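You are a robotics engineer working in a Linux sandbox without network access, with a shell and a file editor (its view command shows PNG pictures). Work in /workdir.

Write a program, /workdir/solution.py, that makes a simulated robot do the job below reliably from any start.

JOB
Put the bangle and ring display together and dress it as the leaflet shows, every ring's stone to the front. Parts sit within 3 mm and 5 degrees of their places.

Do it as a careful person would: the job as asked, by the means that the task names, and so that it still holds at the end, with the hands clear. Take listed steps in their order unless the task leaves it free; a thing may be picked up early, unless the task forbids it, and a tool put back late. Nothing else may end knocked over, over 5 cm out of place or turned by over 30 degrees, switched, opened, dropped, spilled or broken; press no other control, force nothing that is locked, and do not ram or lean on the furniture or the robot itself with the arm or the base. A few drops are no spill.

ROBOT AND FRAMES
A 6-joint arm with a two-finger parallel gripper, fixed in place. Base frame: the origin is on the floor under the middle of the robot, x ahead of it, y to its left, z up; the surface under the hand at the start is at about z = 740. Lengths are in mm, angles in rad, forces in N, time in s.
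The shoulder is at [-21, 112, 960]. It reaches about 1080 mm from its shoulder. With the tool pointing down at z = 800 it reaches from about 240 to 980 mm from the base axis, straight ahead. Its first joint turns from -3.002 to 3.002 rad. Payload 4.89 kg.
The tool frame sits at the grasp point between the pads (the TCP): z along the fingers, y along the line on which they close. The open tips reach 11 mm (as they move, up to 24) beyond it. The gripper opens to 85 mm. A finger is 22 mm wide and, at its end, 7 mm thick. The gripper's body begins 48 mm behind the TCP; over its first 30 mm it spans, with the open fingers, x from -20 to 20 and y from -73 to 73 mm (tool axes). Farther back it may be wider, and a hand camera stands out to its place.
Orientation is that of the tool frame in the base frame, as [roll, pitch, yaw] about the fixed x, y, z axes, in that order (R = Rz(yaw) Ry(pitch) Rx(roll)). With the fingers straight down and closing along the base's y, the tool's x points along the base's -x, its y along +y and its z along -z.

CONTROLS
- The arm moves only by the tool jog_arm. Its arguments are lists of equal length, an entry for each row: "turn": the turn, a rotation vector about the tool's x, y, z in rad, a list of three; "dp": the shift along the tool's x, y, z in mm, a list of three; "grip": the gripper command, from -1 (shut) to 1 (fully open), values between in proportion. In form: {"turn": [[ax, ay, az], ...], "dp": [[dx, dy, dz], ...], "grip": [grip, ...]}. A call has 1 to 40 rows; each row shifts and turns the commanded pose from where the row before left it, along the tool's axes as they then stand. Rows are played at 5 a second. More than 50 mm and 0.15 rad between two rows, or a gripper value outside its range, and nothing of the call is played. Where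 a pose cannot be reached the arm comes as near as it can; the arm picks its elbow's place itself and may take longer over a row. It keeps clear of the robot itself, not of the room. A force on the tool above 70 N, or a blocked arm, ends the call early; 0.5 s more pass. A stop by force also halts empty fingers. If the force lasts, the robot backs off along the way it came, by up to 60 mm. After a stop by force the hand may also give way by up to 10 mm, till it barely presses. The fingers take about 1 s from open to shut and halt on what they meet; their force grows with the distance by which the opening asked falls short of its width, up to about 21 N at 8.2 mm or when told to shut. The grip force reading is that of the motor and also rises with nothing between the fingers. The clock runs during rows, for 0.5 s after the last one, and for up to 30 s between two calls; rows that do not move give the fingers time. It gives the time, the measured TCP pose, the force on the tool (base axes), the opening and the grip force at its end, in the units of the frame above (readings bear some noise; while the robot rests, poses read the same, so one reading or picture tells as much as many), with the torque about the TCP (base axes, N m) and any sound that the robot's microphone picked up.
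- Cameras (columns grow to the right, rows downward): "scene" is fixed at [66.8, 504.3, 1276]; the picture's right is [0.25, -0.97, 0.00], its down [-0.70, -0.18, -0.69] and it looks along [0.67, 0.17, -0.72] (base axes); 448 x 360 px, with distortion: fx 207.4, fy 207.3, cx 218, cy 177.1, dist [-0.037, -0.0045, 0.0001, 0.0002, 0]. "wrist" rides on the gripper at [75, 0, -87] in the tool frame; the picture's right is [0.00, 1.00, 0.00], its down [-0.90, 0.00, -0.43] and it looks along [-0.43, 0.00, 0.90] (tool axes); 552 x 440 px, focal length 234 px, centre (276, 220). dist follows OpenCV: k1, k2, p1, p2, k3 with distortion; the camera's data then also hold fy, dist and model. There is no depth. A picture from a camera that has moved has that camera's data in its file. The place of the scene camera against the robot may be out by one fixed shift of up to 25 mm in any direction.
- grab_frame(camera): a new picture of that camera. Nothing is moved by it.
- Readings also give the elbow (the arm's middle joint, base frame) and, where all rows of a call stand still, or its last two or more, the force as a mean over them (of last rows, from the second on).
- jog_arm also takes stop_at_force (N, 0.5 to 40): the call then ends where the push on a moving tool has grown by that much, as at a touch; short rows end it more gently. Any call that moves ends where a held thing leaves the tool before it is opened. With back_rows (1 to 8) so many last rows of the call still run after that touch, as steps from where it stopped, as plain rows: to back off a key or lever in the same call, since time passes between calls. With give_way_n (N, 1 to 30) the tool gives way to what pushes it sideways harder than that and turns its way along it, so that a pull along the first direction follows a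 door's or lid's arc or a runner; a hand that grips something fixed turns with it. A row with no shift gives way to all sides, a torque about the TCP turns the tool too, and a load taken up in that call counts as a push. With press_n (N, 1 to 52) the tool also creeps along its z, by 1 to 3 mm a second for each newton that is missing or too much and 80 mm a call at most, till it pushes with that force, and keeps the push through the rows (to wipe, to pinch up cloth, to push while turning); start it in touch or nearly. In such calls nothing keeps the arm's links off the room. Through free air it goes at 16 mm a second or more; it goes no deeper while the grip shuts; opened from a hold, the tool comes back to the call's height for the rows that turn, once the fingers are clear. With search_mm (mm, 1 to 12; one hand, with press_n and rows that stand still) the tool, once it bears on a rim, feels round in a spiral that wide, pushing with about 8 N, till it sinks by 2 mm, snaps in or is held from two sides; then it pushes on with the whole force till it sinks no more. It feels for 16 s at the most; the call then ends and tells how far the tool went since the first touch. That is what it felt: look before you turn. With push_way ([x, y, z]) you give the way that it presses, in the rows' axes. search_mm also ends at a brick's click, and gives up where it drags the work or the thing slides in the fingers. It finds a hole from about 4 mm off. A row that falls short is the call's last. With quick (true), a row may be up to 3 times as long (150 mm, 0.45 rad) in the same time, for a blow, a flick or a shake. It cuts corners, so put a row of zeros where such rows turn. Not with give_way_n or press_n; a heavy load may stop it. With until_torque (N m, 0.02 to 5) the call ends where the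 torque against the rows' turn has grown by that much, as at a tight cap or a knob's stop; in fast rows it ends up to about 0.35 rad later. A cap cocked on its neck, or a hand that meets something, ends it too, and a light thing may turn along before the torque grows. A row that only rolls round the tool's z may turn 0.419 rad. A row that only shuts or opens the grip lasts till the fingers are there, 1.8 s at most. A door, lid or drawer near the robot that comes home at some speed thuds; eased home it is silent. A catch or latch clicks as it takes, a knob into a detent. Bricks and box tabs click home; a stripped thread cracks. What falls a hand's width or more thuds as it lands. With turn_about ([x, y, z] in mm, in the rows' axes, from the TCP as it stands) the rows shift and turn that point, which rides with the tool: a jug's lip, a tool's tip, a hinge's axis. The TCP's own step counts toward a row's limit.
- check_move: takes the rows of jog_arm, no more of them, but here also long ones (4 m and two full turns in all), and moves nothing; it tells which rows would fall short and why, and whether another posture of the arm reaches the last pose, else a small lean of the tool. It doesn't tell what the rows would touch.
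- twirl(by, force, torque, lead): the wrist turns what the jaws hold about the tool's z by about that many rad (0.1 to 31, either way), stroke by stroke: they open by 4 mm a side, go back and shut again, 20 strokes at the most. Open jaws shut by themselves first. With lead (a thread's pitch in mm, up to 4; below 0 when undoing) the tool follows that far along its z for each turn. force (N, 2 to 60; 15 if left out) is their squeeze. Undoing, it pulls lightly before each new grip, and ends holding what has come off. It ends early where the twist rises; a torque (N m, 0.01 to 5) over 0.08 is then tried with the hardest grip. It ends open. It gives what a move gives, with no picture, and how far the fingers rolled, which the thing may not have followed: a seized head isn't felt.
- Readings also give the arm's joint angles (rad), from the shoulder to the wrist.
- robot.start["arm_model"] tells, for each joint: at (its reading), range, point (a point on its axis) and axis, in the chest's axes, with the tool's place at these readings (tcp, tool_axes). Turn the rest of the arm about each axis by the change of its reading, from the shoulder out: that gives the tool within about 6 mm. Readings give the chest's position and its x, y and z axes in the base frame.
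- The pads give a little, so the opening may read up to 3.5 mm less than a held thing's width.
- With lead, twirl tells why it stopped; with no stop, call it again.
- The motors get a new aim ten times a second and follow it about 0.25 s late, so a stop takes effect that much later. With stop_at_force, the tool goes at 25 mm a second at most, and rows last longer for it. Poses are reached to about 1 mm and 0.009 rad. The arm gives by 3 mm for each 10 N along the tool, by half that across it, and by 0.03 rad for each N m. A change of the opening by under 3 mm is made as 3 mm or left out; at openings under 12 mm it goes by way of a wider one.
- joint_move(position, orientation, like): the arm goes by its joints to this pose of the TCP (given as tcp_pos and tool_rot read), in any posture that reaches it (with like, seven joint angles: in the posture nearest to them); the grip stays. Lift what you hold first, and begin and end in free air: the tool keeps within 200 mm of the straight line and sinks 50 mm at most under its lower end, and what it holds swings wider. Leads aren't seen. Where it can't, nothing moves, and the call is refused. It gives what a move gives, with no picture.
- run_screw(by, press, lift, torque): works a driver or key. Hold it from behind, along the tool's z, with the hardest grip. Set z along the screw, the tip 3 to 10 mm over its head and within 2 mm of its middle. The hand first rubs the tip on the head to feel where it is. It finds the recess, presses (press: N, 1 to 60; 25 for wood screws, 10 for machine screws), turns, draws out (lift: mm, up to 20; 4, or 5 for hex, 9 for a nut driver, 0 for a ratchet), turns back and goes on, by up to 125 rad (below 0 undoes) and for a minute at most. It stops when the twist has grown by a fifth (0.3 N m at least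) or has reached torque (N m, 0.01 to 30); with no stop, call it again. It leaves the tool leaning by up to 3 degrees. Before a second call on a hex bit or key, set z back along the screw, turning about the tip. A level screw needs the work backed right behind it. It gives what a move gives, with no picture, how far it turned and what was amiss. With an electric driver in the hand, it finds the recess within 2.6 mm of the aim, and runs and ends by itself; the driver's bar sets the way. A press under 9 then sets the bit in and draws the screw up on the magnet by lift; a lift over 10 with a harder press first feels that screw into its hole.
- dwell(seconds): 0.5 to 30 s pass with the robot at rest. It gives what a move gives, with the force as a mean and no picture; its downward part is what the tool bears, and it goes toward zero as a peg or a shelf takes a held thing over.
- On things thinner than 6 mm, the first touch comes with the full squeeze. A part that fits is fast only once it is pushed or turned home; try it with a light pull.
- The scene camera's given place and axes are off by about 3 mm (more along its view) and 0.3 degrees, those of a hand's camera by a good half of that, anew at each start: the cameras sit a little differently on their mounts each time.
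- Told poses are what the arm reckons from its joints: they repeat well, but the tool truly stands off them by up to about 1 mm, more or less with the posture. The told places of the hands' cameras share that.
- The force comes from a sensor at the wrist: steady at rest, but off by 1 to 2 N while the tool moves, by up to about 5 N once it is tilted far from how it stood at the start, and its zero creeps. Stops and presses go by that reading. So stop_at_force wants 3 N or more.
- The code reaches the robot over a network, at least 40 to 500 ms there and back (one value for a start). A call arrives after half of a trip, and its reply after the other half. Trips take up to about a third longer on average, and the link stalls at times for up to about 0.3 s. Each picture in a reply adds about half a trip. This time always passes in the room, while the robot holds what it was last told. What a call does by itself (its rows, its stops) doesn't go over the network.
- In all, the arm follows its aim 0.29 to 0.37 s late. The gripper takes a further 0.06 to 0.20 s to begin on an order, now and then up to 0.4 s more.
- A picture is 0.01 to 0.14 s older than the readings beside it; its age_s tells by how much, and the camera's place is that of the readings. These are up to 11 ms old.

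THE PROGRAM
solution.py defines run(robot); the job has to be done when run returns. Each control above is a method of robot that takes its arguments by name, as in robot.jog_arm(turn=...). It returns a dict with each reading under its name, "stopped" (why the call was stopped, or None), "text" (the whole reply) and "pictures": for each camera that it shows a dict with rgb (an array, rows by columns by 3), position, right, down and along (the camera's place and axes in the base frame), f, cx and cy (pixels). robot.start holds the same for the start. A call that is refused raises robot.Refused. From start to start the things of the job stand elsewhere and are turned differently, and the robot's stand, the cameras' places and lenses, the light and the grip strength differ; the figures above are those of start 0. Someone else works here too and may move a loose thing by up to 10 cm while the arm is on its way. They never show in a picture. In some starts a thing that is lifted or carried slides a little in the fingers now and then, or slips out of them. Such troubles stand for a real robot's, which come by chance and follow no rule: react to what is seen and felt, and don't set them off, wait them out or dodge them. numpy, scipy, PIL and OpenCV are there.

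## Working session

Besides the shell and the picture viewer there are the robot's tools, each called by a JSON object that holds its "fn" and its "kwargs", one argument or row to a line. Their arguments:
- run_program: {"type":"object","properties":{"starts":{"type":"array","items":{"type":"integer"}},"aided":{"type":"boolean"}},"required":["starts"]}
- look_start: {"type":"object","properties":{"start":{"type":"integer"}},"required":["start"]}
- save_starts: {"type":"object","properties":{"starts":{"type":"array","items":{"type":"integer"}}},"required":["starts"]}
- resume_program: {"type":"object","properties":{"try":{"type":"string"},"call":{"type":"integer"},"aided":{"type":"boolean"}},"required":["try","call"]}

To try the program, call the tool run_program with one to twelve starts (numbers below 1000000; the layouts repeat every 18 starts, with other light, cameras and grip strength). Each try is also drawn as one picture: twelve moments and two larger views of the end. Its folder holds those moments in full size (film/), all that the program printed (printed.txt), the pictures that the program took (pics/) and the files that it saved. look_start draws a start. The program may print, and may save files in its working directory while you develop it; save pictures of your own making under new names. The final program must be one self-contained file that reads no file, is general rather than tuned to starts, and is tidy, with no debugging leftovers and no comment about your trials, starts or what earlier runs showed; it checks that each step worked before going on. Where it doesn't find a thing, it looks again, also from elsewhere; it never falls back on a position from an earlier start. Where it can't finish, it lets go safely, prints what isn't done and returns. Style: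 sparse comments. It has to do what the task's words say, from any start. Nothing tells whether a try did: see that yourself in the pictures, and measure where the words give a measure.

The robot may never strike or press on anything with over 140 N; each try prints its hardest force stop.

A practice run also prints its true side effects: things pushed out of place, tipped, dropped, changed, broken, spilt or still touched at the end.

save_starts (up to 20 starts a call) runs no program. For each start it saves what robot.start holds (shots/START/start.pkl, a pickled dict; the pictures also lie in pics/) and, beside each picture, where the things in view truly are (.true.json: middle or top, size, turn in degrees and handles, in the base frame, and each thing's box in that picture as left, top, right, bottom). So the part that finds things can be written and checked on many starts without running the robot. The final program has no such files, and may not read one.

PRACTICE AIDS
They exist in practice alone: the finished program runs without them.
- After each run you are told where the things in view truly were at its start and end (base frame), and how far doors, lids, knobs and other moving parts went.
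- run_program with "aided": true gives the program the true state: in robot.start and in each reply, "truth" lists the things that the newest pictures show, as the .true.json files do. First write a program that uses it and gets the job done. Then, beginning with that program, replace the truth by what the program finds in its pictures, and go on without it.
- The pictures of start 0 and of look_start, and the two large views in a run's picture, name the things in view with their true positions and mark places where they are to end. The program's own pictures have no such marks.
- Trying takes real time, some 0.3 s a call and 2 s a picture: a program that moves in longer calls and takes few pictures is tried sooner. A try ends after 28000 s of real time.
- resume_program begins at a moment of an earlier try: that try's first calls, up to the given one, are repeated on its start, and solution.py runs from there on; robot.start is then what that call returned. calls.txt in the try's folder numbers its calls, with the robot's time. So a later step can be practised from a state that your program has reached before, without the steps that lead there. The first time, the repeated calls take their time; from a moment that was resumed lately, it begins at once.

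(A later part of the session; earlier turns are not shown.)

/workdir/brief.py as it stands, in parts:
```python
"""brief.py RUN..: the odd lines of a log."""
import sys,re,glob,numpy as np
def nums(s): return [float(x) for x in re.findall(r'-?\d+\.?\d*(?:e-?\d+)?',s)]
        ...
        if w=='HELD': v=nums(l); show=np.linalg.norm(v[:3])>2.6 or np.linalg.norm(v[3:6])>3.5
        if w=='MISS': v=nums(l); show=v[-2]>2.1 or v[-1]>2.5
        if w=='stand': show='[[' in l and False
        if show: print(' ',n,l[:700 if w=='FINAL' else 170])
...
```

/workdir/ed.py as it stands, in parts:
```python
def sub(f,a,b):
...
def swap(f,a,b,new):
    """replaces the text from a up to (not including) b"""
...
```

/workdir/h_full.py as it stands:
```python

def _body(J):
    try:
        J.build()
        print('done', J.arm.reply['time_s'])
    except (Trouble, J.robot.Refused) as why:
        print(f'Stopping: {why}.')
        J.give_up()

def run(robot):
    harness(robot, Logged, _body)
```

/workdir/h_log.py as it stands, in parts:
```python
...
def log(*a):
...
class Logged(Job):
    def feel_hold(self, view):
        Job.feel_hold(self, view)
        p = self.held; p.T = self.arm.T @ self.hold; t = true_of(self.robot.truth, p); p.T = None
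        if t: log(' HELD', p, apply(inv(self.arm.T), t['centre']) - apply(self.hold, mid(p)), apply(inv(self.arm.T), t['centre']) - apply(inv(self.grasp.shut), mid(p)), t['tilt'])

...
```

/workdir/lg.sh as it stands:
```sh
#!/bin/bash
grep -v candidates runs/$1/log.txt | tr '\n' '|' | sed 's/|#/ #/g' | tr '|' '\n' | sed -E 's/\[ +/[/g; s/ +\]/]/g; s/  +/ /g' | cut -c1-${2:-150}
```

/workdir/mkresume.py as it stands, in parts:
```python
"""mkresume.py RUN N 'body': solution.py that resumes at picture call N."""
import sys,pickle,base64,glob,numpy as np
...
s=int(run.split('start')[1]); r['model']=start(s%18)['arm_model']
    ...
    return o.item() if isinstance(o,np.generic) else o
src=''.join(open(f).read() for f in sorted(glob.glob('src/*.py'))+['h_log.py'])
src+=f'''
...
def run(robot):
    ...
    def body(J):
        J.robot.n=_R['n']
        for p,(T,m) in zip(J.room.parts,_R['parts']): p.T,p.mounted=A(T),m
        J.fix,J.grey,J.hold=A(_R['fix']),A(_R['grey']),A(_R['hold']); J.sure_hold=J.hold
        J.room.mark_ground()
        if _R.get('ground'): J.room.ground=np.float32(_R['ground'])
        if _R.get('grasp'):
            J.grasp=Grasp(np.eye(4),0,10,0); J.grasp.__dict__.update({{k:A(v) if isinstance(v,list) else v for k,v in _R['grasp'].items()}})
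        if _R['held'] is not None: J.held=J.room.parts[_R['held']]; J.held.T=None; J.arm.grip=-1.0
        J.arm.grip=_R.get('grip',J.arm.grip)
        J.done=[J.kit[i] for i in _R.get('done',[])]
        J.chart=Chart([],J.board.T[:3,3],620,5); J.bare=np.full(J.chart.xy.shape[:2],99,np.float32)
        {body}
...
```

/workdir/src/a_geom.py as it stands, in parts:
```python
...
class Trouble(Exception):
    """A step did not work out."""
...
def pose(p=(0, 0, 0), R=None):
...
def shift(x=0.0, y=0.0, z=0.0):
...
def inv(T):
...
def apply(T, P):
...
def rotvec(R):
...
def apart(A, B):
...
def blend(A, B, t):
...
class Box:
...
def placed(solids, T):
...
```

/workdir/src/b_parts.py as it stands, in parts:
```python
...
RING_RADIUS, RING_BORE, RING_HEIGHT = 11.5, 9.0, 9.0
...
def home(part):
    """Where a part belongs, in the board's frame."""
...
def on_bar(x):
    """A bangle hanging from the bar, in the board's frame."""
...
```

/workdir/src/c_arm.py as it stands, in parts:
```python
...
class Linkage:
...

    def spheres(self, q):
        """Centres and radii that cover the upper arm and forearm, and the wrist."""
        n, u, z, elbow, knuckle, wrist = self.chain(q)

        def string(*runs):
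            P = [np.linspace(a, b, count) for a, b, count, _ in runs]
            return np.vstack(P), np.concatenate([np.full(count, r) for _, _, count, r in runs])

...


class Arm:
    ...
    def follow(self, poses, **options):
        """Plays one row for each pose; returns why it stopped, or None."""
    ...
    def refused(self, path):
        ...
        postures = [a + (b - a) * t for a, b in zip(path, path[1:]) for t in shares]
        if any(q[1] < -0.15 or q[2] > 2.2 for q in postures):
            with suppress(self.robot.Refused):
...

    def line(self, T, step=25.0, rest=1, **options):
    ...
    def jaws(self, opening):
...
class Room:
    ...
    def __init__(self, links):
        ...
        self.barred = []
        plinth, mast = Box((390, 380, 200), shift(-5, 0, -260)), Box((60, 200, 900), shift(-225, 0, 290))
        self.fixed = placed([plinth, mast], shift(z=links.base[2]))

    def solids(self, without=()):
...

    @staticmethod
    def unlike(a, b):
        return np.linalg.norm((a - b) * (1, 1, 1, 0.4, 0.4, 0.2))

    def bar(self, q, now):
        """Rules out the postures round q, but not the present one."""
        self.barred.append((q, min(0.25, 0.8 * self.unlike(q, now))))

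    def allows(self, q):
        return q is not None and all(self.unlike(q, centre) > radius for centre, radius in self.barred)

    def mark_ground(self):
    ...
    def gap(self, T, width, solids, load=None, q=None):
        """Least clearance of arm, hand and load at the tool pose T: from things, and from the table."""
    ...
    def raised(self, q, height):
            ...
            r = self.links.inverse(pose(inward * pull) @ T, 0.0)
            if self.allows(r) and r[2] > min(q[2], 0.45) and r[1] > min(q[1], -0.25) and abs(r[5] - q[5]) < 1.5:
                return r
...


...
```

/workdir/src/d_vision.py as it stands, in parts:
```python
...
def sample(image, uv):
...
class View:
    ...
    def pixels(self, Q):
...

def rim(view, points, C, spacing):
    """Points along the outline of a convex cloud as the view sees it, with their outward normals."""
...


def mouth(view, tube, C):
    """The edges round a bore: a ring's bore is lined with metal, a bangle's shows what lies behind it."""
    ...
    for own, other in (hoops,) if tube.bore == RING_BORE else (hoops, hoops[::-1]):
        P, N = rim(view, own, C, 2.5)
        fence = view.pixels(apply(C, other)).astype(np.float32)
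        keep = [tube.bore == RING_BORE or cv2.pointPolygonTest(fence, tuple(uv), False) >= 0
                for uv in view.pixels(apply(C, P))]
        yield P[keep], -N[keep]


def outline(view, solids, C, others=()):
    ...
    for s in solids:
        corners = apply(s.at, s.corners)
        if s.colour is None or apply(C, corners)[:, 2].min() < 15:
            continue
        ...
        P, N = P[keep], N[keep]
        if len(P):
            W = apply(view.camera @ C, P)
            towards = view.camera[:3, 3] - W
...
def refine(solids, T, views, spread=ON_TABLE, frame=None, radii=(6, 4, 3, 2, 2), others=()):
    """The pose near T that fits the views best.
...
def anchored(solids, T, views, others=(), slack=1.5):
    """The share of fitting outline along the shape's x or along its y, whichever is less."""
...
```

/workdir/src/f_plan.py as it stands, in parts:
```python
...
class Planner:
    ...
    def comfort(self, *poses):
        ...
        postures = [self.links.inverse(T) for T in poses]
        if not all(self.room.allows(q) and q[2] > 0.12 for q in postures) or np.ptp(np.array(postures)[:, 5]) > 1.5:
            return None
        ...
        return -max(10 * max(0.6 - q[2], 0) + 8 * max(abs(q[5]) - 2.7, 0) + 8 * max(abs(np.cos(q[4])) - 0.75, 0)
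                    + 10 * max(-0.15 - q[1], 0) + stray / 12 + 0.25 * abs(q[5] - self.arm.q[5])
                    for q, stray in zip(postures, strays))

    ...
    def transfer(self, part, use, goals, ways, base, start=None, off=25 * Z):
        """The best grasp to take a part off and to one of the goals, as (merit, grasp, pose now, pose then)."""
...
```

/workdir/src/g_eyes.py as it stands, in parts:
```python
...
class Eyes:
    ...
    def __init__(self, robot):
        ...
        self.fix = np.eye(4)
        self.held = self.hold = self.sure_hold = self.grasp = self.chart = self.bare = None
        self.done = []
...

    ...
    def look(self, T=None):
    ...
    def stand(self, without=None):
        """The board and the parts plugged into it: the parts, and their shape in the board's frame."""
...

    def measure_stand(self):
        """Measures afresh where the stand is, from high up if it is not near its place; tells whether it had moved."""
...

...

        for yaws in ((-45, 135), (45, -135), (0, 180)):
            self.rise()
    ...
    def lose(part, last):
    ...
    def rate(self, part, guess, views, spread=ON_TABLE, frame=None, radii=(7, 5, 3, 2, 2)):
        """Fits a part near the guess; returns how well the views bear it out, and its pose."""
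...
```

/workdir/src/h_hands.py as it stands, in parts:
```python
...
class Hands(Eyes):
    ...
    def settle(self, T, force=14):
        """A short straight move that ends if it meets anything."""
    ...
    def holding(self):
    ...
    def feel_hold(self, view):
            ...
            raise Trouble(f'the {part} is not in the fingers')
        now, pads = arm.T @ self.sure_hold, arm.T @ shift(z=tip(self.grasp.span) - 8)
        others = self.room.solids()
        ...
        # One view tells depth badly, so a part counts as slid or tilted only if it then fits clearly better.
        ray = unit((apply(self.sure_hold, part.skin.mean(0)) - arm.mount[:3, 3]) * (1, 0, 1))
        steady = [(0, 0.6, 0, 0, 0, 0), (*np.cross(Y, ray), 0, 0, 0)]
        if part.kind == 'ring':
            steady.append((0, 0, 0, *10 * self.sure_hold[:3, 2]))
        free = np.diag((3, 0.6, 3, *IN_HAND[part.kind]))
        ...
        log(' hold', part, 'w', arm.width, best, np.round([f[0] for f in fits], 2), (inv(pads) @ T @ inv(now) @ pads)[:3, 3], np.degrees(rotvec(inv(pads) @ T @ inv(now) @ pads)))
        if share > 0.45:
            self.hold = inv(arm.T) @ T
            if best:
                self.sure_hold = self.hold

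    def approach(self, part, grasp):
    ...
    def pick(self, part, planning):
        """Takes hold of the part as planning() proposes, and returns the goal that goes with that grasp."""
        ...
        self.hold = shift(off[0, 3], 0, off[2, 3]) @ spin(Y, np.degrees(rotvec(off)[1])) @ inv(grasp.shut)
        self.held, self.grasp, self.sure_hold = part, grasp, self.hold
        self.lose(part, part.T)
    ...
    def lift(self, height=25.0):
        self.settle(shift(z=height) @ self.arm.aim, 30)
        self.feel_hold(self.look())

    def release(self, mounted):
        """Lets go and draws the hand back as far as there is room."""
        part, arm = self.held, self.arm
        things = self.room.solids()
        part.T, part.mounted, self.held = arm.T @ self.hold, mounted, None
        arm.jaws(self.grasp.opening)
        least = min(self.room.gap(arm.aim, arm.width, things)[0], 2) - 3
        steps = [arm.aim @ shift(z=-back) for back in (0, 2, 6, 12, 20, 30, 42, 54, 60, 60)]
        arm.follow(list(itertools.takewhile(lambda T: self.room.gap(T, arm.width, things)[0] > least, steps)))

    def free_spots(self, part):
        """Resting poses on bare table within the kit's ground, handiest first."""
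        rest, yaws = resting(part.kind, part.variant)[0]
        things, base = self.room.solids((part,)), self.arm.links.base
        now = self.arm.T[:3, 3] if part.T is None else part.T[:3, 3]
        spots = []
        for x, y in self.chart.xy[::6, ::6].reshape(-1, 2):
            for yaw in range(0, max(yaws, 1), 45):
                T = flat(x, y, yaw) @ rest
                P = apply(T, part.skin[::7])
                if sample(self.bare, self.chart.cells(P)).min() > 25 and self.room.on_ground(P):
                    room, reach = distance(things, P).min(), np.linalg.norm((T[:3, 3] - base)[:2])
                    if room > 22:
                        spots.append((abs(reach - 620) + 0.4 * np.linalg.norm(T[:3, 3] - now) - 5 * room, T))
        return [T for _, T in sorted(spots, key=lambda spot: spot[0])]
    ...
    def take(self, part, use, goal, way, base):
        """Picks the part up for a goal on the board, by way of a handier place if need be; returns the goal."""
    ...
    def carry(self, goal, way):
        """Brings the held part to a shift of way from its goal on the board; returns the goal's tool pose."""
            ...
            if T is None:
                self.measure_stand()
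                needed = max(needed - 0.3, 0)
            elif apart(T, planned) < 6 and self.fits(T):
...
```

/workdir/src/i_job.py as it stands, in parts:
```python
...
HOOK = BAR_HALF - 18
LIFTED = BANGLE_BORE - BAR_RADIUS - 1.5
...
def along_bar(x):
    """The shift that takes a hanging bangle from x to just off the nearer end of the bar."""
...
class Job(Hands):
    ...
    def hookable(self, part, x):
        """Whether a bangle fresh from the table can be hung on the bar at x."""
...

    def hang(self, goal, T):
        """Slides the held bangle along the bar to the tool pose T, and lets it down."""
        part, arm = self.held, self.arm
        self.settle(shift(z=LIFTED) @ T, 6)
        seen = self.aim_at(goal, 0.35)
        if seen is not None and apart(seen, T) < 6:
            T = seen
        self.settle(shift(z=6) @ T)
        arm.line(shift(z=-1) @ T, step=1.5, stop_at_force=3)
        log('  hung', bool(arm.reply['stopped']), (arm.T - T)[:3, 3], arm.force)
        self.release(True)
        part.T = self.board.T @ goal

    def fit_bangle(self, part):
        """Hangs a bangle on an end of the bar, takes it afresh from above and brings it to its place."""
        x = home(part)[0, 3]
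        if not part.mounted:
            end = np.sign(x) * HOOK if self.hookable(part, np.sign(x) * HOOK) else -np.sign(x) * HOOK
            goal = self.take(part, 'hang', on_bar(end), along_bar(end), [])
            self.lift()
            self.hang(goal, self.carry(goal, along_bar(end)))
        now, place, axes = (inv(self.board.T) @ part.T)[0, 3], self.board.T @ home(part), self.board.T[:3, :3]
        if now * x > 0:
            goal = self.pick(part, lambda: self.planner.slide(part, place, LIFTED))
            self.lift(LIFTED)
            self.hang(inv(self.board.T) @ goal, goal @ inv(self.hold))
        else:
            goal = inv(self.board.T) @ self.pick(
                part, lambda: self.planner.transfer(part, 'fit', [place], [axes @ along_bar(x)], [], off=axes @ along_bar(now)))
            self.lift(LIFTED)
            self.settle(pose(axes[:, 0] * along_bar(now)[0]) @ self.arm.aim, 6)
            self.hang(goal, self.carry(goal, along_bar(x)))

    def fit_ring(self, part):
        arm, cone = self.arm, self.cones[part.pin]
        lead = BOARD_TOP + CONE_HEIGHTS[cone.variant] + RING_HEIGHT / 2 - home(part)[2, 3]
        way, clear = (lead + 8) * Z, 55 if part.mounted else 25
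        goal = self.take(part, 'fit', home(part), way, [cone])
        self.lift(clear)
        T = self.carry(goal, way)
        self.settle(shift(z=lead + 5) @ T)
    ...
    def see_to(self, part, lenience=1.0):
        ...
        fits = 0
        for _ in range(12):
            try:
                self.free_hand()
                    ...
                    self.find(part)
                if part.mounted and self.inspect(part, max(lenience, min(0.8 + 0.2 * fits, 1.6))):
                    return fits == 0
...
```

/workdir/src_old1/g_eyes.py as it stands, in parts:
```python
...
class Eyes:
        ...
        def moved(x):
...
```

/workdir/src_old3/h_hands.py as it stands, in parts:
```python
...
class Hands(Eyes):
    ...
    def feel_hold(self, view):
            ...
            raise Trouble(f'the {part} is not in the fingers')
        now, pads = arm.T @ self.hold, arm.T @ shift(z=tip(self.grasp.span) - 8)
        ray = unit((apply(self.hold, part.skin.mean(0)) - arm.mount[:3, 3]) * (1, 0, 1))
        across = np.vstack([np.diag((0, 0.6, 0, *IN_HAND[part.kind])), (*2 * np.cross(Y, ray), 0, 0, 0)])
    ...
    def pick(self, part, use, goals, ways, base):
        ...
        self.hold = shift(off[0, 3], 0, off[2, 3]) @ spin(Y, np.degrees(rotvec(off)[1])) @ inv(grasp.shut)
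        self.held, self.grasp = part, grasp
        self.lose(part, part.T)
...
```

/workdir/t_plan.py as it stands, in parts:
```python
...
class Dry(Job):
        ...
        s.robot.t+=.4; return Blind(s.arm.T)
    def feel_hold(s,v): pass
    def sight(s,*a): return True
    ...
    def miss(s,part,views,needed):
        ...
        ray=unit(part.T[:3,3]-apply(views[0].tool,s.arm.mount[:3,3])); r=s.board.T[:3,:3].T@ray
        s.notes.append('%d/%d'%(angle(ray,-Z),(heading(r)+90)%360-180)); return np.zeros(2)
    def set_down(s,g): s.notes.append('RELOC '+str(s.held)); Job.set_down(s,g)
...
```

{"fn": "run_program", "kwargs": {
  "starts": [7,0]
}}

```text
start 7: the program ran to its end; ended at 4 s after 34 calls; force stops 0; side effects: none; picture: runs/018_start7/film.png
truly, at the start (base frame, mm): display board middle [289.0, 412.0, 761.0], turned 43.0 degrees; square post middle [227.0, 634.0, 754.0], turned 74.0 degrees; bangle bar middle [459.0, 721.0, 763.0], turned 24.0 degrees; jade bangle middle [649.0, 464.0, 747.0], turned -30.0 degrees; gilt bangle middle [667.0, 289.0, 747.0], turned 6.0 degrees; carnelian bangle middle [764.0, 351.0, 747.0], turned -44.0 degrees; lapis bangle middle [533.0, 412.0, 747.0], turned -46.0 degrees; short ring cone middle [-27.0, 652.0, 766.0], turned 63.0 degrees; orange enamel ring middle [461.0, 213.0, 744.0], turned 153.0 degrees; medium ring cone middle [185.0, 764.0, 774.0], turned -168.0 degrees; blue enamel ring middle [486.0, 487.0, 744.0], turned -100.0 degrees; tall ring cone middle [191.0, 522.0, 782.0], turned -20.0 degrees; purple enamel ring middle [544.0, 618.0, 744.0], turned 55.0 degrees; medium ring cone middle [253.0, 841.0, 774.0], turned 105.0 degrees; green enamel ring middle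 [404.0, 242.0, 744.0], turned -80.0 degrees; short ring cone middle [25.0, 769.0, 766.0], turned 64.0 degrees
truly, at the end (base frame, mm): display board middle [289.0, 412.0, 761.0], turned 43.0 degrees; square post middle [227.0, 634.0, 754.0], turned 74.0 degrees; bangle bar middle [459.0, 721.0, 763.0], turned 24.0 degrees; jade bangle middle [649.0, 464.0, 747.0], turned -30.0 degrees; gilt bangle middle [667.0, 289.0, 747.0], turned 6.0 degrees; carnelian bangle middle [764.0, 351.0, 747.0], turned -44.0 degrees; lapis bangle middle [533.0, 412.0, 747.0], turned -46.0 degrees; short ring cone middle [-27.0, 652.0, 766.0], turned 63.0 degrees; orange enamel ring middle [461.0, 213.0, 744.0], turned 153.0 degrees; medium ring cone middle [185.0, 764.0, 774.0], turned -168.0 degrees; blue enamel ring middle [486.0, 487.0, 744.0], turned -100.0 degrees; tall ring cone middle [191.0, 522.0, 782.0], turned -20.0 degrees; purple enamel ring middle [544.0, 618.0, 744.0], turned 55.0 degrees; medium ring cone middle [253.0, 841.0, 774.0], turned 105.0 degrees; green enamel ring middle [404.0, 242.0, 744.0], turned -80.0 degrees; short ring cone middle [25.0, 769.0, 766.0], turned 64.0 degrees

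start 0: the program ran to its end; ended at 3 s after 34 calls; force stops 0; side effects: none; picture: runs/018_start0/film.png
truly, at the start (base frame, mm): display board middle [330.0, 456.0, 761.0], turned -138.0 degrees; square post middle [317.0, 760.0, 754.0], turned 48.0 degrees; bangle bar middle [393.0, 778.0, 763.0], turned -46.0 degrees; jade bangle middle [552.0, 451.0, 747.0], turned -50.0 degrees; gilt bangle middle [711.0, 245.0, 747.0], turned -64.0 degrees; carnelian bangle middle [773.0, 343.0, 747.0], turned -38.0 degrees; lapis bangle middle [677.0, 413.0, 747.0], turned -65.0 degrees; short ring cone middle [227.0, 537.0, 766.0], turned -99.0 degrees; orange enamel ring middle [535.0, 131.0, 744.0], turned -37.0 degrees; medium ring cone middle [258.0, 602.0, 774.0], turned -91.0 degrees; blue enamel ring middle [520.0, 317.0, 744.0], turned -106.0 degrees; tall ring cone middle [234.0, 752.0, 782.0], turned -119.0 degrees; purple enamel ring middle [623.0, 526.0, 744.0], turned 27.0 degrees; medium ring cone middle [520.0, 773.0, 774.0], turned 103.0 degrees; green enamel ring middle [586.0, 356.0, 744.0], turned -25.0 degrees; short ring cone middle [565.0, 613.0, 766.0], turned -18.0 degrees
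truly, at the end (base frame, mm): display board middle [330.0, 456.0, 761.0], turned -138.0 degrees; square post middle [317.0, 760.0, 754.0], turned 48.0 degrees; bangle bar middle [393.0, 778.0, 763.0], turned -46.0 degrees; jade bangle middle [552.0, 451.0, 747.0], turned -50.0 degrees; gilt bangle middle [711.0, 245.0, 747.0], turned -64.0 degrees; carnelian bangle middle [773.0, 343.0, 747.0], turned -38.0 degrees; lapis bangle middle [677.0, 413.0, 747.0], turned -65.0 degrees; short ring cone middle [227.0, 537.0, 766.0], turned -99.0 degrees; orange enamel ring middle [535.0, 131.0, 744.0], turned -37.0 degrees; medium ring cone middle [258.0, 602.0, 774.0], turned -91.0 degrees; blue enamel ring middle [520.0, 317.0, 744.0], turned -106.0 degrees; tall ring cone middle [234.0, 752.0, 782.0], turned -119.0 degrees; purple enamel ring middle [623.0, 526.0, 744.0], turned 27.0 degrees; medium ring cone middle [520.0, 773.0, 774.0], turned 103.0 degrees; green enamel ring middle [586.0, 356.0, 744.0], turned -25.0 degrees; short ring cone middle [565.0, 613.0, 766.0], turned -18.0 degrees
```

```bash
cd /workdir && cat runs/018*/log.txt
```

```text
1.8 -2.4:0.19 -2.1:0.20 -1.8:-0.44 -1.5:- -1.2:- -0.9:- -0.6:- -0.3:- -0.0:- 0.3:- 0.6:-0.40 0.9:-0.32 1.2:-0.32 1.5:-0.20 1.8:-0.12 2.1:-0.00 2.4:0.19
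2.3 -2.4:0.19 -2.1:0.20 -1.8:- -1.5:- -1.2:- -0.9:- -0.6:- -0.3:- -0.0:- 0.3:- 0.6:-0.40 0.9:-0.32 1.2:-0.32 1.5:-0.20 1.8:-0.12 2.1:-0.00 2.4:0.19
["would fall short: row 11, 12, 13, 14, 15, 16, 17, 18, 19, 20, 21, 22, 23, 24, 25, 26, 27, 28, 29, 30, 31, 32, 33, 34, 35 (row 11: the arm would meet the robot's body; short by 85.0 mm and 0.122 rad; no clear posture reaches the last pose from here; it does with the tool turned by [-0.175, 0.192, 0.0"]
1.8 -2.4:0.17 -2.1:0.20 -1.8:-0.48 -1.5:- -1.2:- -0.9:- -0.6:- -0.3:- -0.0:- 0.3:- 0.6:-0.40 0.9:-0.32 1.2:-0.32 1.5:-0.20 1.8:-0.12 2.1:-0.00 2.4:0.17
2.3 -2.4:0.17 -2.1:0.20 -1.8:- -1.5:- -1.2:- -0.9:- -0.6:- -0.3:- -0.0:- 0.3:- 0.6:-0.40 0.9:-0.32 1.2:-0.32 1.5:-0.20 1.8:-0.12 2.1:-0.00 2.4:0.17
["would fall short: row 11, 12, 13, 14, 15, 16, 17, 18, 19, 20, 21, 22, 23, 24, 25, 26, 27, 28, 29, 30, 31, 32, 33, 34, 35 (row 11: the arm would meet the robot's body; short by 85.0 mm and 0.122 rad; no clear posture reaches the last pose from here; it does with the tool turned by [-0.175, 0.192, 0.0"]
```

```bash
cd /workdir && cat > held.py <<'EOF'
import sys,re,glob,numpy as np
np.set_printoptions(suppress=True,precision=1,linewidth=200)
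R={}
for pat in sys.argv[1:]:
  for f in sorted(glob.glob(f'/workdir/runs/{pat}*/log.txt')):
    for l in open(f):
        if l.startswith(' HELD'):
            k=l.split('[')[0].split()[-1]; v=[float(x) for x in re.findall(r'-?\d+\.?\d*',l)]; R.setdefault(k,[]).append(v[:6])
for k,v in R.items():
    v=np.array(v); h=(v[:,:3]+v[:,3:])/2
    print(k,len(v),'est',v[:,:3].mean(0),np.sqrt((v[:,:3]**2).mean(0)),'nom',v[:,3:].mean(0),np.sqrt((v[:,3:]**2).mean(0)),'half',np.sqrt((h**2).mean(0)))
EOF
python held.py 016_start0 016_start7;  ./lg.sh 016_start0 170 | awk '/pick orange ring/,/FINAL/' | cut -c1-130 | head -75
```

```text
post 8 est [-0.1  0.5 -0.6] [0.6 0.6 1.5] nom [-0.4  0.2 -0. ] [0.7 0.3 0.7] half [0.6 0.4 1. ]
bar 4 est [ 0.7 -0.3 -0.5] [1.2 0.4 0.5] nom [ 0.9 -0.  -0.4] [1.3 0.6 0.4] half [1.3 0.4 0.4]
bangle 59 est [-0.4 -0.3  0.5] [1.3 0.8 1.1] nom [-0.1  0.1  0.7] [1.  0.7 1.4] half [1.1 0.6 1.2]
cone 20 est [ 0.  -0.5 -0.4] [0.9 0.8 1. ] nom [ 0.4 -0.1 -0.3] [1.  0.6 0.7] half [0.9 0.6 0.8]
ring 24 est [-0.4 -0.4 -0.3] [1.  1.  0.8] nom [-0.5 -0.  -0.2] [1.1 0.5 0.8] half [1.  0.7 0.8]
pick orange ring 20.2 tilt 10 10 #483
 sight orange ring 0.77 [-0.31 -0.96 0.] [0. 0. 0.49] #485
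 sight orange ring 0.74 [-0.27 -0.24 0.] [0. 0. 1.21]
 at [0.46 -0.16 -0.27] [-0.7 1.1 0.1] #490
 hold orange ring w 23.1 0 [0.72 0.74] [0.42 -0.43 0.26] [0.2 0. 1.15]
 HELD orange ring [-1.26 0.64 0.19] [-1.31 0.25 0.72] 0 #493
 hold orange ring w 23.1 0 [0.67 0.65] [-0.08 -0.02 -0.05] [0.32 -0. 1.83]
 HELD orange ring [-0.68 -0.42 0.68] [-1.23 -0.37 0.91] 0
 align 0.96 [-0.15 -0.12 -1.12] [0.21]
 seated stopped in row 12: the force on the tool changed by as much as was asked; the commanded pose now lies on the row's line, a
 align 0.95 [0.25 -0.08 -1.06] [0.2]
 sight orange ring 0.73 [0.16 0.21 0.56] [-1.08 0.18 -1.45]
 MISS orange ring [0.29 -0.41 0.81] 0.4 1.8
 TRUE orange ring [0.46 0.62 0.] 1.2 0
pick blue ring 18.2 tilt 10 10 #502
 sight blue ring 0.67 [-0.22 0.42 0.] [0. 0. -1.08] #504
 sight blue ring 0.67 [-0.21 0.32 0.] [0. 0. 2.3]
 at [-0.43 0.81 -0.52] [-0.9 1.1 -0.9] #509
 hold blue ring w 23.1 0 [0.74 0.75] [-0.04 -0.18 -0.02] [-0.03 0. -0.16]
 HELD blue ring [-1.06 0.03 0.22] [-0.54 -0.16 0.79] 0 #511
 hold blue ring w 23.1 0 [0.77 0.75] [0.09 -0.22 0.05] [0.52 -0. 2.98]
 HELD blue ring [-0.34 -0.13 0.19] [0.3 -0.18 0.85] 0
 align 0.97 [-0.05 -0.54 -0.9] [0.32]
 seated stopped in row 15: the force on the tool changed by as much as was asked; the commanded pose now lies on the row's line, a
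 align 0.96 [-0.11 -0.66 -1.29] [0.36]
 sight blue ring 0.76 [0.2 0.35 0.02] [-0.84 -0.09 1.94]
 MISS blue ring [-0.08 -0.16 -0.05] 0.2 2.3
 TRUE blue ring [0.43 0.2 -0.4] 3.2 1
pick purple ring 23.1 tilt 0 0 #520
 sight purple ring 0.71 [0.99 -0.5 0.] [0. 0. -2.31] #522
 sight purple ring 0.73 [0.01 -0.17 0.] [0. 0. 1.8]
 at [-0.44 -0.05 -0.13] [-1.1 1.4 -0.6] #527
 hold purple ring w 23.1 0 [0.83 0.84] [-0.23 -0.38 -0.14] [-0. -0. 0.9]
 HELD purple ring [-2.32 0.82 -0.06] [-2.16 0.51 -0.06] 0 #529
 hold purple ring w 23.1 0 [0.67 0.7] [-0.68 -0.62 -0.42] [-0.01 -0. 4.61]
 HELD purple ring [-1.46 0.41 0.32] [-1.76 0.14 0.04] 0
 align 0.91 [0.21 -0.37 -1.24] [0.32]
 seated stopped in row 18: the force on the tool changed by as much as was asked; the commanded pose now lies on the row's line, a
 align 0.9 [0.48 -0.9 -1.35] [0.38]
 sight purple ring 0.73 [-0.4 -0.25 -2.22] [-1.28 -1.34 3.76]
 MISS purple ring [0.48 0.25 -1.1] 0.8 4.3
 TRUE purple ring [1.07 0.52 0.2] 5.2 3
pick purple ring 23.9 tilt 2 0 #538
 sight purple ring 0.77 [0.01 0.01 -0.78] [1.34 -0.12 0.74] #540
 sight purple ring 0.75 [0.09 0.09 0.03] [0.74 1.25 0.06]
 at [0.61 -0.36 0.01] [-1.1 1.2 -0.5] #545
 hold purple ring w 23.1 0 [0.78 0.78] [-0.15 0.18 -0.1] [0.01 -0. 1.59]
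 HELD purple ring [-0.14 -0.06 -1.92] [-0.82 0.22 -2.05] 3 #547
 hold purple ring w 23.1 0 [0.76 0.78] [-0.33 0.25 -0.21] [0.01 -0. 1.27]
 HELD purple ring [0.26 0.2 -2.13] [-0.6 0.52 -2.36] 2
 align 0.9 [0.37 -0.44 -0.82] [0.28]
 seated stopped in row 19: the force on the tool changed by as much as was asked; the commanded pose now lies on the row's line, a
 align 0.91 [0.83 -0.46 -1.24] [0.32]
 sight purple ring 0.76 [-0.1 0. -0.73] [-0.52 -1.35 -0.34]
 MISS purple ring [-0.38 0.76 -2.29] 1.0 1.2
 TRUE purple ring [1.07 0.52 0.2] 2.2 3
pick green ring 17.9 tilt 10 10 #556
 sight green ring 0.7 [-0.67 -1.17 0.] [0. 0. 1.31] #558
 sight green ring 0.72 [0.18 -0.47 0.] [0. 0. -0.09]
 at [-0.26 0.31 0.06] [-0.7 1.3 -0.1] #563
 hold green ring w 23.1 0 [0.72 0.73] [-0.29 -0.51 -0.18] [0.06 -0. 0.32]
 HELD green ring [-1.66 0.99 -0.19] [-1.76 0.5 -0.42] 0 #565
 hold green ring w 23.1 0 [0.76 0.77] [-0.7 -0.35 -0.44] [0.84 -0. 4.83]
 HELD green ring [-0.98 0.47 0.42] [-1.51 0.37 -0.06] 0
 align 0.9 [0.94 -0.69 -0.63] [0.26]
 seated stopped in row 15: the force on the tool changed by as much as was asked; the commanded pose now lies on the row's line, a
 align 0.9 [0.69 -0.74 -1.07] [0.29]
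 sight green ring 0.7 [-0.21 -0.23 -1.61] [0.06 -0.11 5.93]
 MISS green ring [0.09 0.16 -0.74] 0.4 5.9
 TRUE green ring [0.96 1.52 -0.4] 5.2 2
pick green ring 18.2 tilt 10 10 #574
 sight green ring 0.82 [-0.1 -0.36 0.04] [0.9 -0.61 -1.05] #576
 sight green ring 0.78 [-0.05 -0.13 0.11] [0.17 -1. -0.05]
 at [0.14 -0.04 -0.21] [-0.8 1.7 0.] #581
 hold green ring w 24.4 0 [0.81 0.82] [-0.13 0. -0.08] [0.04 0. 0.25]
```

```bash
cd /workdir && cat > /tmp/e5.py <<'EOF'
import sys; sys.path.insert(0,'/workdir')
from ed import *
swap('src/d_vision.py','def rim(view','def mouth(view','''def rim(view, points, C, spacing=2.5):
    """Points in the picture along the outline of a convex cloud, with their outward normals."""
    Q = apply(C, points)
    ahead, behind = Q[Q[:, 2] > 15][:, None], Q[Q[:, 2] <= 15][None]
    cuts = ahead + (behind - ahead) * (ahead[..., 2:] - 15) / (ahead[..., 2:] - behind[..., 2:])
    Q = np.vstack([ahead[:, 0], cuts.reshape(-1, 3)])
    if len(Q) < 3:
        return np.zeros((0, 3)), np.zeros((0, 2))
    uv = view.pixels(Q)
    a = cv2.convexHull(uv.astype(np.float32), returnPoints=False)[:, 0]
    b = np.roll(a, -1)
    edge = uv[b] - uv[a]
    length = np.linalg.norm(edge, axis=1) + 1e-9
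    ends = np.cumsum(length)
    at = np.linspace(0, ends[-1], max(int(ends[-1] / spacing), 12), endpoint=False) + 1e-6
    i = np.searchsorted(ends, at).clip(0, len(ends) - 1)
    t = (1 - (ends[i] - at) / length[i])[:, None]
    inside = np.flatnonzero(np.all(np.abs(uv[a[i]] + t * edge[i] - view.centre) < view.centre - 4, axis=1))
    inside = inside[::len(inside) // 260 + 1]
    i, t = i[inside], t[inside]
    first, second = Q[a[i]], Q[b[i]]
    t = t * first[:, 2:] / (t * first[:, 2:] + (1 - t) * second[:, 2:])
    normal = edge[i][:, ::-1] * (1, -1) / length[i, None]
    normal *= np.sign(np.sum(normal * (uv[a[i]] - uv.mean(0)), axis=1))[:, None]
    return apply(inv(C), first + t * (second - first)), normal


''')
sub('src/d_vision.py','P, N = rim(view, own, C, 2.5)','P, N = rim(view, own, C)')
sub('src/d_vision.py','''        keep = [tube.bore == RING_BORE or cv2.pointPolygonTest(fence, tuple(uv), False) >= 0
                for uv in view.pixels(apply(C, P))]
''','''        keep = np.array([tube.bore == RING_BORE or cv2.pointPolygonTest(fence, tuple(uv), False) >= 0
                         for uv in view.pixels(apply(C, P))], bool)
''')
swap('src/d_vision.py','        corners = apply(s.at, s.corners)\n        if s.colour is None','        if len(P):\n            W','''        if s.colour is None:
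            continue
        P, N = rim(view, apply(s.at, s.corners), C)
        if len(P) == 0:
            continue
        if getattr(s, 'bore', 0):
            for H, M in mouth(view, s, C):
                P, N = np.vstack([P, H]), np.vstack([N, M])
        uv = view.pixels(apply(C, P))
        keep = sample(view.open, uv) > 0.99
        P, N = P[keep], N[keep]
''')
# mast
sub('src/c_arm.py','''        plinth, mast = Box((390, 380, 200), shift(-5, 0, -260)), Box((60, 200, 900), shift(-200, 0, 290))
        self.fixed = placed([plinth, mast], shift(z=links.base[2]))
'''.replace('-200, 0, 290','-225, 0, 290'),'''        self.fixed = placed([Box((390, 380, 200))], shift(-5, 0, links.base[2] - 260))
''')
sub('src/c_arm.py','''    def allows(self, q):
        return q is not None and all(self.unlike(q, centre) > radius for centre, radius in self.barred)
''','''    def allows(self, q, spare=0.0):
        return (q is not None and self.links.mast_room(q) > spare
                and all(self.unlike(q, centre) > radius for centre, radius in self.barred))
''')
sub('src/c_arm.py','''    def spheres(self, q):''','''    @staticmethod
    def mast_room(q):
        """How much farther the upper arm may lean back before it meets the mast behind the robot."""
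        return q[1] - np.interp(q[0], (-2.1, -1.7, 0.1, 0.5, 0.9, 1.2, 1.5, 1.8, 2.1, 2.4),
                                (0.4, -0.6, -0.6, -0.34, -0.26, -0.23, -0.14, -0.05, 0.07, 0.3))

    def spheres(self, q):''')
sub('src/c_arm.py','if self.allows(r) and r[2] > min(q[2], 0.45) and r[1] > min(q[1], -0.25) and abs','if self.allows(r, 0.08) and r[2] > min(q[2], 0.45) and abs')
sub('src/c_arm.py','if any(q[1] < -0.15 or q[2] > 2.2 for q in postures):','if any(self.links.mast_room(q) < 0.1 or q[2] > 2.4 for q in postures):')
sub('src/f_plan.py','self.room.allows(q) and q[2] > 0.12','self.room.allows(q, 0.02) and q[2] > 0.12')
sub('src/f_plan.py','10 * max(-0.15 - q[1], 0) + stray / 12 + 0.25 * abs(q[5] - self.arm.q[5])\n                    for','20 * max(0.2 - self.links.mast_room(q), 0) + stray / 12 + 0.25 * abs(q[5] - self.arm.q[5])\n                    for')
# stand
swap('src/g_eyes.py','    def measure_stand(self)','        for yaws in ((-45, 135)','''    def measure_stand(self, without=None):
        """Measures afresh where the stand is, from high up; tells whether it had moved."""
        board, before = self.board, self.board.T
        shapes = self.stand(without)[1], board.shape
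        riders = [board] + [p for p in self.kit if p.mounted]

        def adopt(T):
            D = T @ inv(board.T)
            for part in riders:
                part.T = D @ part.T

        def fit(guesses, views):
            others = self.room.solids(riders)
            fits = [(anchored(solids, T, views, others, 1.8), T) for solids in shapes for guess in guesses
                    for T in [refine(solids, guess, views, radii=(10, 7, 4, 3, 2), others=others)]]
            share, T = max(fits, key=lambda found: found[0])
            log(' stand', np.round([f[0] for f in fits], 2), (T - board.T)[:2, 3], np.degrees(rotvec(T @ inv(board.T)))[2:])
            if share >= 0.5:
                adopt(T)
            return share >= 0.5

''')
sub('src/i_job.py','''                self.measure_stand()
            points''','''                self.measure_stand(part)
            points''')
# hold
sub('src/h_hands.py','''    def feel_hold(self, view):
        """Checks that the part is still held, and measures how."""''','''    def feel_hold(self, view, fresh=False):
        """Checks that the part is still held, and how; after a fresh grip small corrections count as well."""''')
sub('src/h_hands.py','arm.T @ self.sure_hold, arm.T','arm.T @ self.hold, arm.T')
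sub('src/h_hands.py','apply(self.sure_hold, part.skin','apply(self.hold, part.skin')
sub('src/h_hands.py','self.sure_hold[:3, 2]','self.hold[:3, 2]')
sub('src/h_hands.py','''        if share > 0.45:
            self.hold = inv(arm.T) @ T
            if best:
                self.sure_hold = self.hold
''','''        if share > 0.45:
            slid = best or apart(now, T) > 2.5 or np.degrees(np.linalg.norm(rotvec(inv(now) @ T))) > 7
            self.hold = inv(arm.T) @ blend(now, T, 1.0 if slid else 0.5 * fresh)
''')
sub('src/h_hands.py','self.held, self.grasp, self.sure_hold = part, grasp, self.hold','self.held, self.grasp = part, grasp')
sub('src/g_eyes.py','self.hold = self.sure_hold = ','self.hold = ')
sub('src/h_hands.py','''        self.settle(shift(z=height) @ self.arm.aim, 30)
        self.feel_hold(self.look())

    def release''','''        self.settle(shift(z=height) @ self.arm.aim, 30)
        self.feel_hold(self.look(), fresh=True)

    def release''')
swap('src/h_hands.py','    def release(self','    def free_spots(self','''    def release(self, mounted):
        """Lets go, draws the hand back as far as there is room, and checks that the part has stayed behind."""
        part, arm = self.held, self.arm
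        things = self.room.solids()
        part.T, part.mounted, self.held = arm.T @ self.hold, mounted, None
        # Flat faces can cling to the pads, so these parts get all the opening there is room for.
        wide = range(85, int(self.grasp.opening), -5) if part.kind in ('post', 'bar') else ()
        arm.jaws(next((w for w in wide if min(self.room.gap(arm.aim, w, things)) > 2), self.grasp.opening))
        least = min(self.room.gap(arm.aim, arm.width, things)[0], 2) - 3
        steps = [arm.aim @ shift(z=-back) for back in (0, 2, 6, 12, 20, 30, 42, 54, 60, 60)]
        arm.follow(list(itertools.takewhile(lambda T: self.room.gap(T, arm.width, things)[0] > least, steps)))
        if apart(part.T, arm.T @ self.hold) > 25:
            view, opening = self.look(), arm.width
            along, behind = (self.rate(part, T, [view], (3, 3, 3, 3, 3, 3))[0] for T in (arm.T @ self.hold, part.T))
            log(' released', round(along, 2), round(behind, 2))
            if along > max(behind + 0.1, 0.45):
                arm.jaws(0)
                if abs(arm.width - self.grasp.span) < 5:
                    self.held = part
                    self.lose(part, part.T)
                    raise Trouble(f'the {part} came away with the hand')
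                arm.jaws(opening)

''')
swap('src/i_job.py','    def hang(self','    def fit_ring(self','''    def hang(self, goal, T):
        """Slides the held bangle along the bar to the tool pose T, and lets it down."""
        part, arm = self.held, self.arm
        self.settle(shift(z=LIFTED) @ T, 6)
        self.settle(shift(z=6) @ T)
        arm.line(shift(z=-1) @ T, step=1.5, stop_at_force=3)
        log('  hung', bool(arm.reply['stopped']), (arm.T - T)[:3, 3], arm.force)
        if not self.holding():
            raise Trouble(f'the {part} is not in the fingers')
        self.release(True)
        part.T = self.board.T @ goal

    def hook(self, part):
        """Hangs a bangle from the table on its own end of the bar, or on the other if that is out of reach."""
        end = np.sign(home(part)[0, 3]) * HOOK
        end = end if self.hookable(part, end) else -end
        goal = self.take(part, 'hang', on_bar(end), along_bar(end), [])
        self.lift()
        self.hang(goal, self.carry(goal, along_bar(end)))

    def slide(self, part):
        """Takes a hanging bangle from above and shifts it by as much as it was seen to be off."""
        seen, place, axis = part.T, self.board.T @ home(part), self.board.T[:3, 0]
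        goal = self.pick(part, lambda: self.planner.slide(part, place, LIFTED))
        taken = self.arm.T @ self.hold
        bias = (taken - seen)[:3, 3] @ axis
        T = pose(axis * (bias if abs(bias) < 3 else 0)) @ goal @ inv(self.hold)
        self.lift(LIFTED)
        self.hang(inv(self.board.T) @ goal, T)

    def change_ends(self, part):
        axes, now = self.board.T[:3, :3], inv(self.board.T) @ part.T
        off, way = along_bar(now[0, 3]), along_bar(home(part)[0, 3])
        goal = inv(self.board.T) @ self.pick(part, lambda: self.planner.transfer(
            part, 'fit', [self.board.T @ home(part)], [axes @ way], [], off=axes @ off))
        self.lift(LIFTED)
        self.settle(pose(axes[:, 0] * off[0]) @ self.arm.aim, 6)
        self.hang(goal, self.carry(goal, way))

    def fit_bangle(self, part):
        if not part.mounted:
            self.hook(part)
        elif (inv(self.board.T) @ part.T)[0, 3] * home(part)[0, 3] > 0:
            self.slide(part)
        else:
            self.change_ends(part)

''')
sub('src/i_job.py','max(lenience, min(0.8 + 0.2 * fits, 1.6))','max(lenience, min(0.7 + 0.15 * fits, 1.4))')
sub('src/i_job.py','for _ in range(12):\n            try:','for _ in range(14):\n            try:')
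sub('h_log.py','''    def feel_hold(self, view):
        Job.feel_hold(self, view)''','''    def feel_hold(self, view, fresh=False):
        Job.feel_hold(self, view, fresh)''')
sub('t_plan.py','def feel_hold(s,v): pass','def feel_hold(s,v,fresh=0): pass\n    def rate(s,p,T,*a): return 0,T')
sub('t_plan.py',"return np.zeros(2)","return np.array([apart(part.T,s.board.T@home(part))*(part.kind=='bangle'),0])")
sub('mkresume.py','; J.sure_hold=J.hold','')
sub('brief.py',"show=v[-2]>2.1 or v[-1]>2.5","show=2.1<v[-2]<10 or v[-1]>2.5")
sub('brief.py',"        if w=='stand'","        if w=='released': v=nums(l); show=v[0]>0.35\n        if w=='align': v=nums(l); show=v[0]<0.45\n        if w=='stand'")
EOF
python /tmp/e5.py && (timeout 500 python t_plan.py 0 1 2 3 4 5 6 7 8 > /tmp/p1.txt 2>&1 & timeout 500 python t_plan.py 9 10 11 12 13 14 15 16 17 > /tmp/p2.txt 2>&1; wait; cat /tmp/p1.txt /tmp/p2.txt | grep -v '^[a-z]' | sed 's/\[det [0-9] [0-9.]*s\]//g' | cut -c1-200 | head -40)
```

```text
0 ok robot 876 cpu 32 ['RELOC post'] 6  
1 ok robot 813 cpu 30 [] 2      
2 ok robot 816 cpu 30 [] 11     
3 ok robot 821 cpu 28 [] 2     
4 ok robot 896 cpu 25 ['RELOC purple ring', 'RELOC bar'] 0  
TROUBLE gilt bangle there is no free way for the arm
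5 ok robot 918 cpu 39 ['RELOC gilt bangle'] 7 [det None 5.9s] [det None 6.1s]     
6 ok robot 824 cpu 27 [] 0    
7 ok robot 874 cpu 45 ['RELOC blue ring'] 15 [det None 6.9s]   
8 ok robot 875 cpu 26 ['RELOC bar'] 5       
9 ok robot 810 cpu 27 [] 4      
10 ok robot 858 cpu 38 ['RELOC pink ring'] 20   
11 ok robot 889 cpu 25 ['RELOC bar'] 1  
12 ok robot 962 cpu 58 ['RELOC bar', 'RELOC purple ring', 'RELOC pink ring'] 0      
13 ok robot 913 cpu 42 ['RELOC post', 'RELOC bar'] 9      
14 ok robot 882 cpu 34 ['RELOC bar'] 10           
15 ok robot 844 cpu 23 [] 2   
16 ok robot 830 cpu 23 [] 13    
17 ok robot 872 cpu 30 ['RELOC medium cone', 'RELOC pink ring'] 0 co:8    
```

```bash
cd /workdir && wc -l src/*.py h_log.py h_full.py brief.py
```

```text
   219 src/a_geom.py
   114 src/b_parts.py
   294 src/c_arm.py
   322 src/d_vision.py
   119 src/e_find.py
   176 src/f_plan.py
   335 src/g_eyes.py
   266 src/h_hands.py
   226 src/i_job.py
    10 src/j_run.py
    87 h_log.py
    11 h_full.py
    22 brief.py
  2201 total
```

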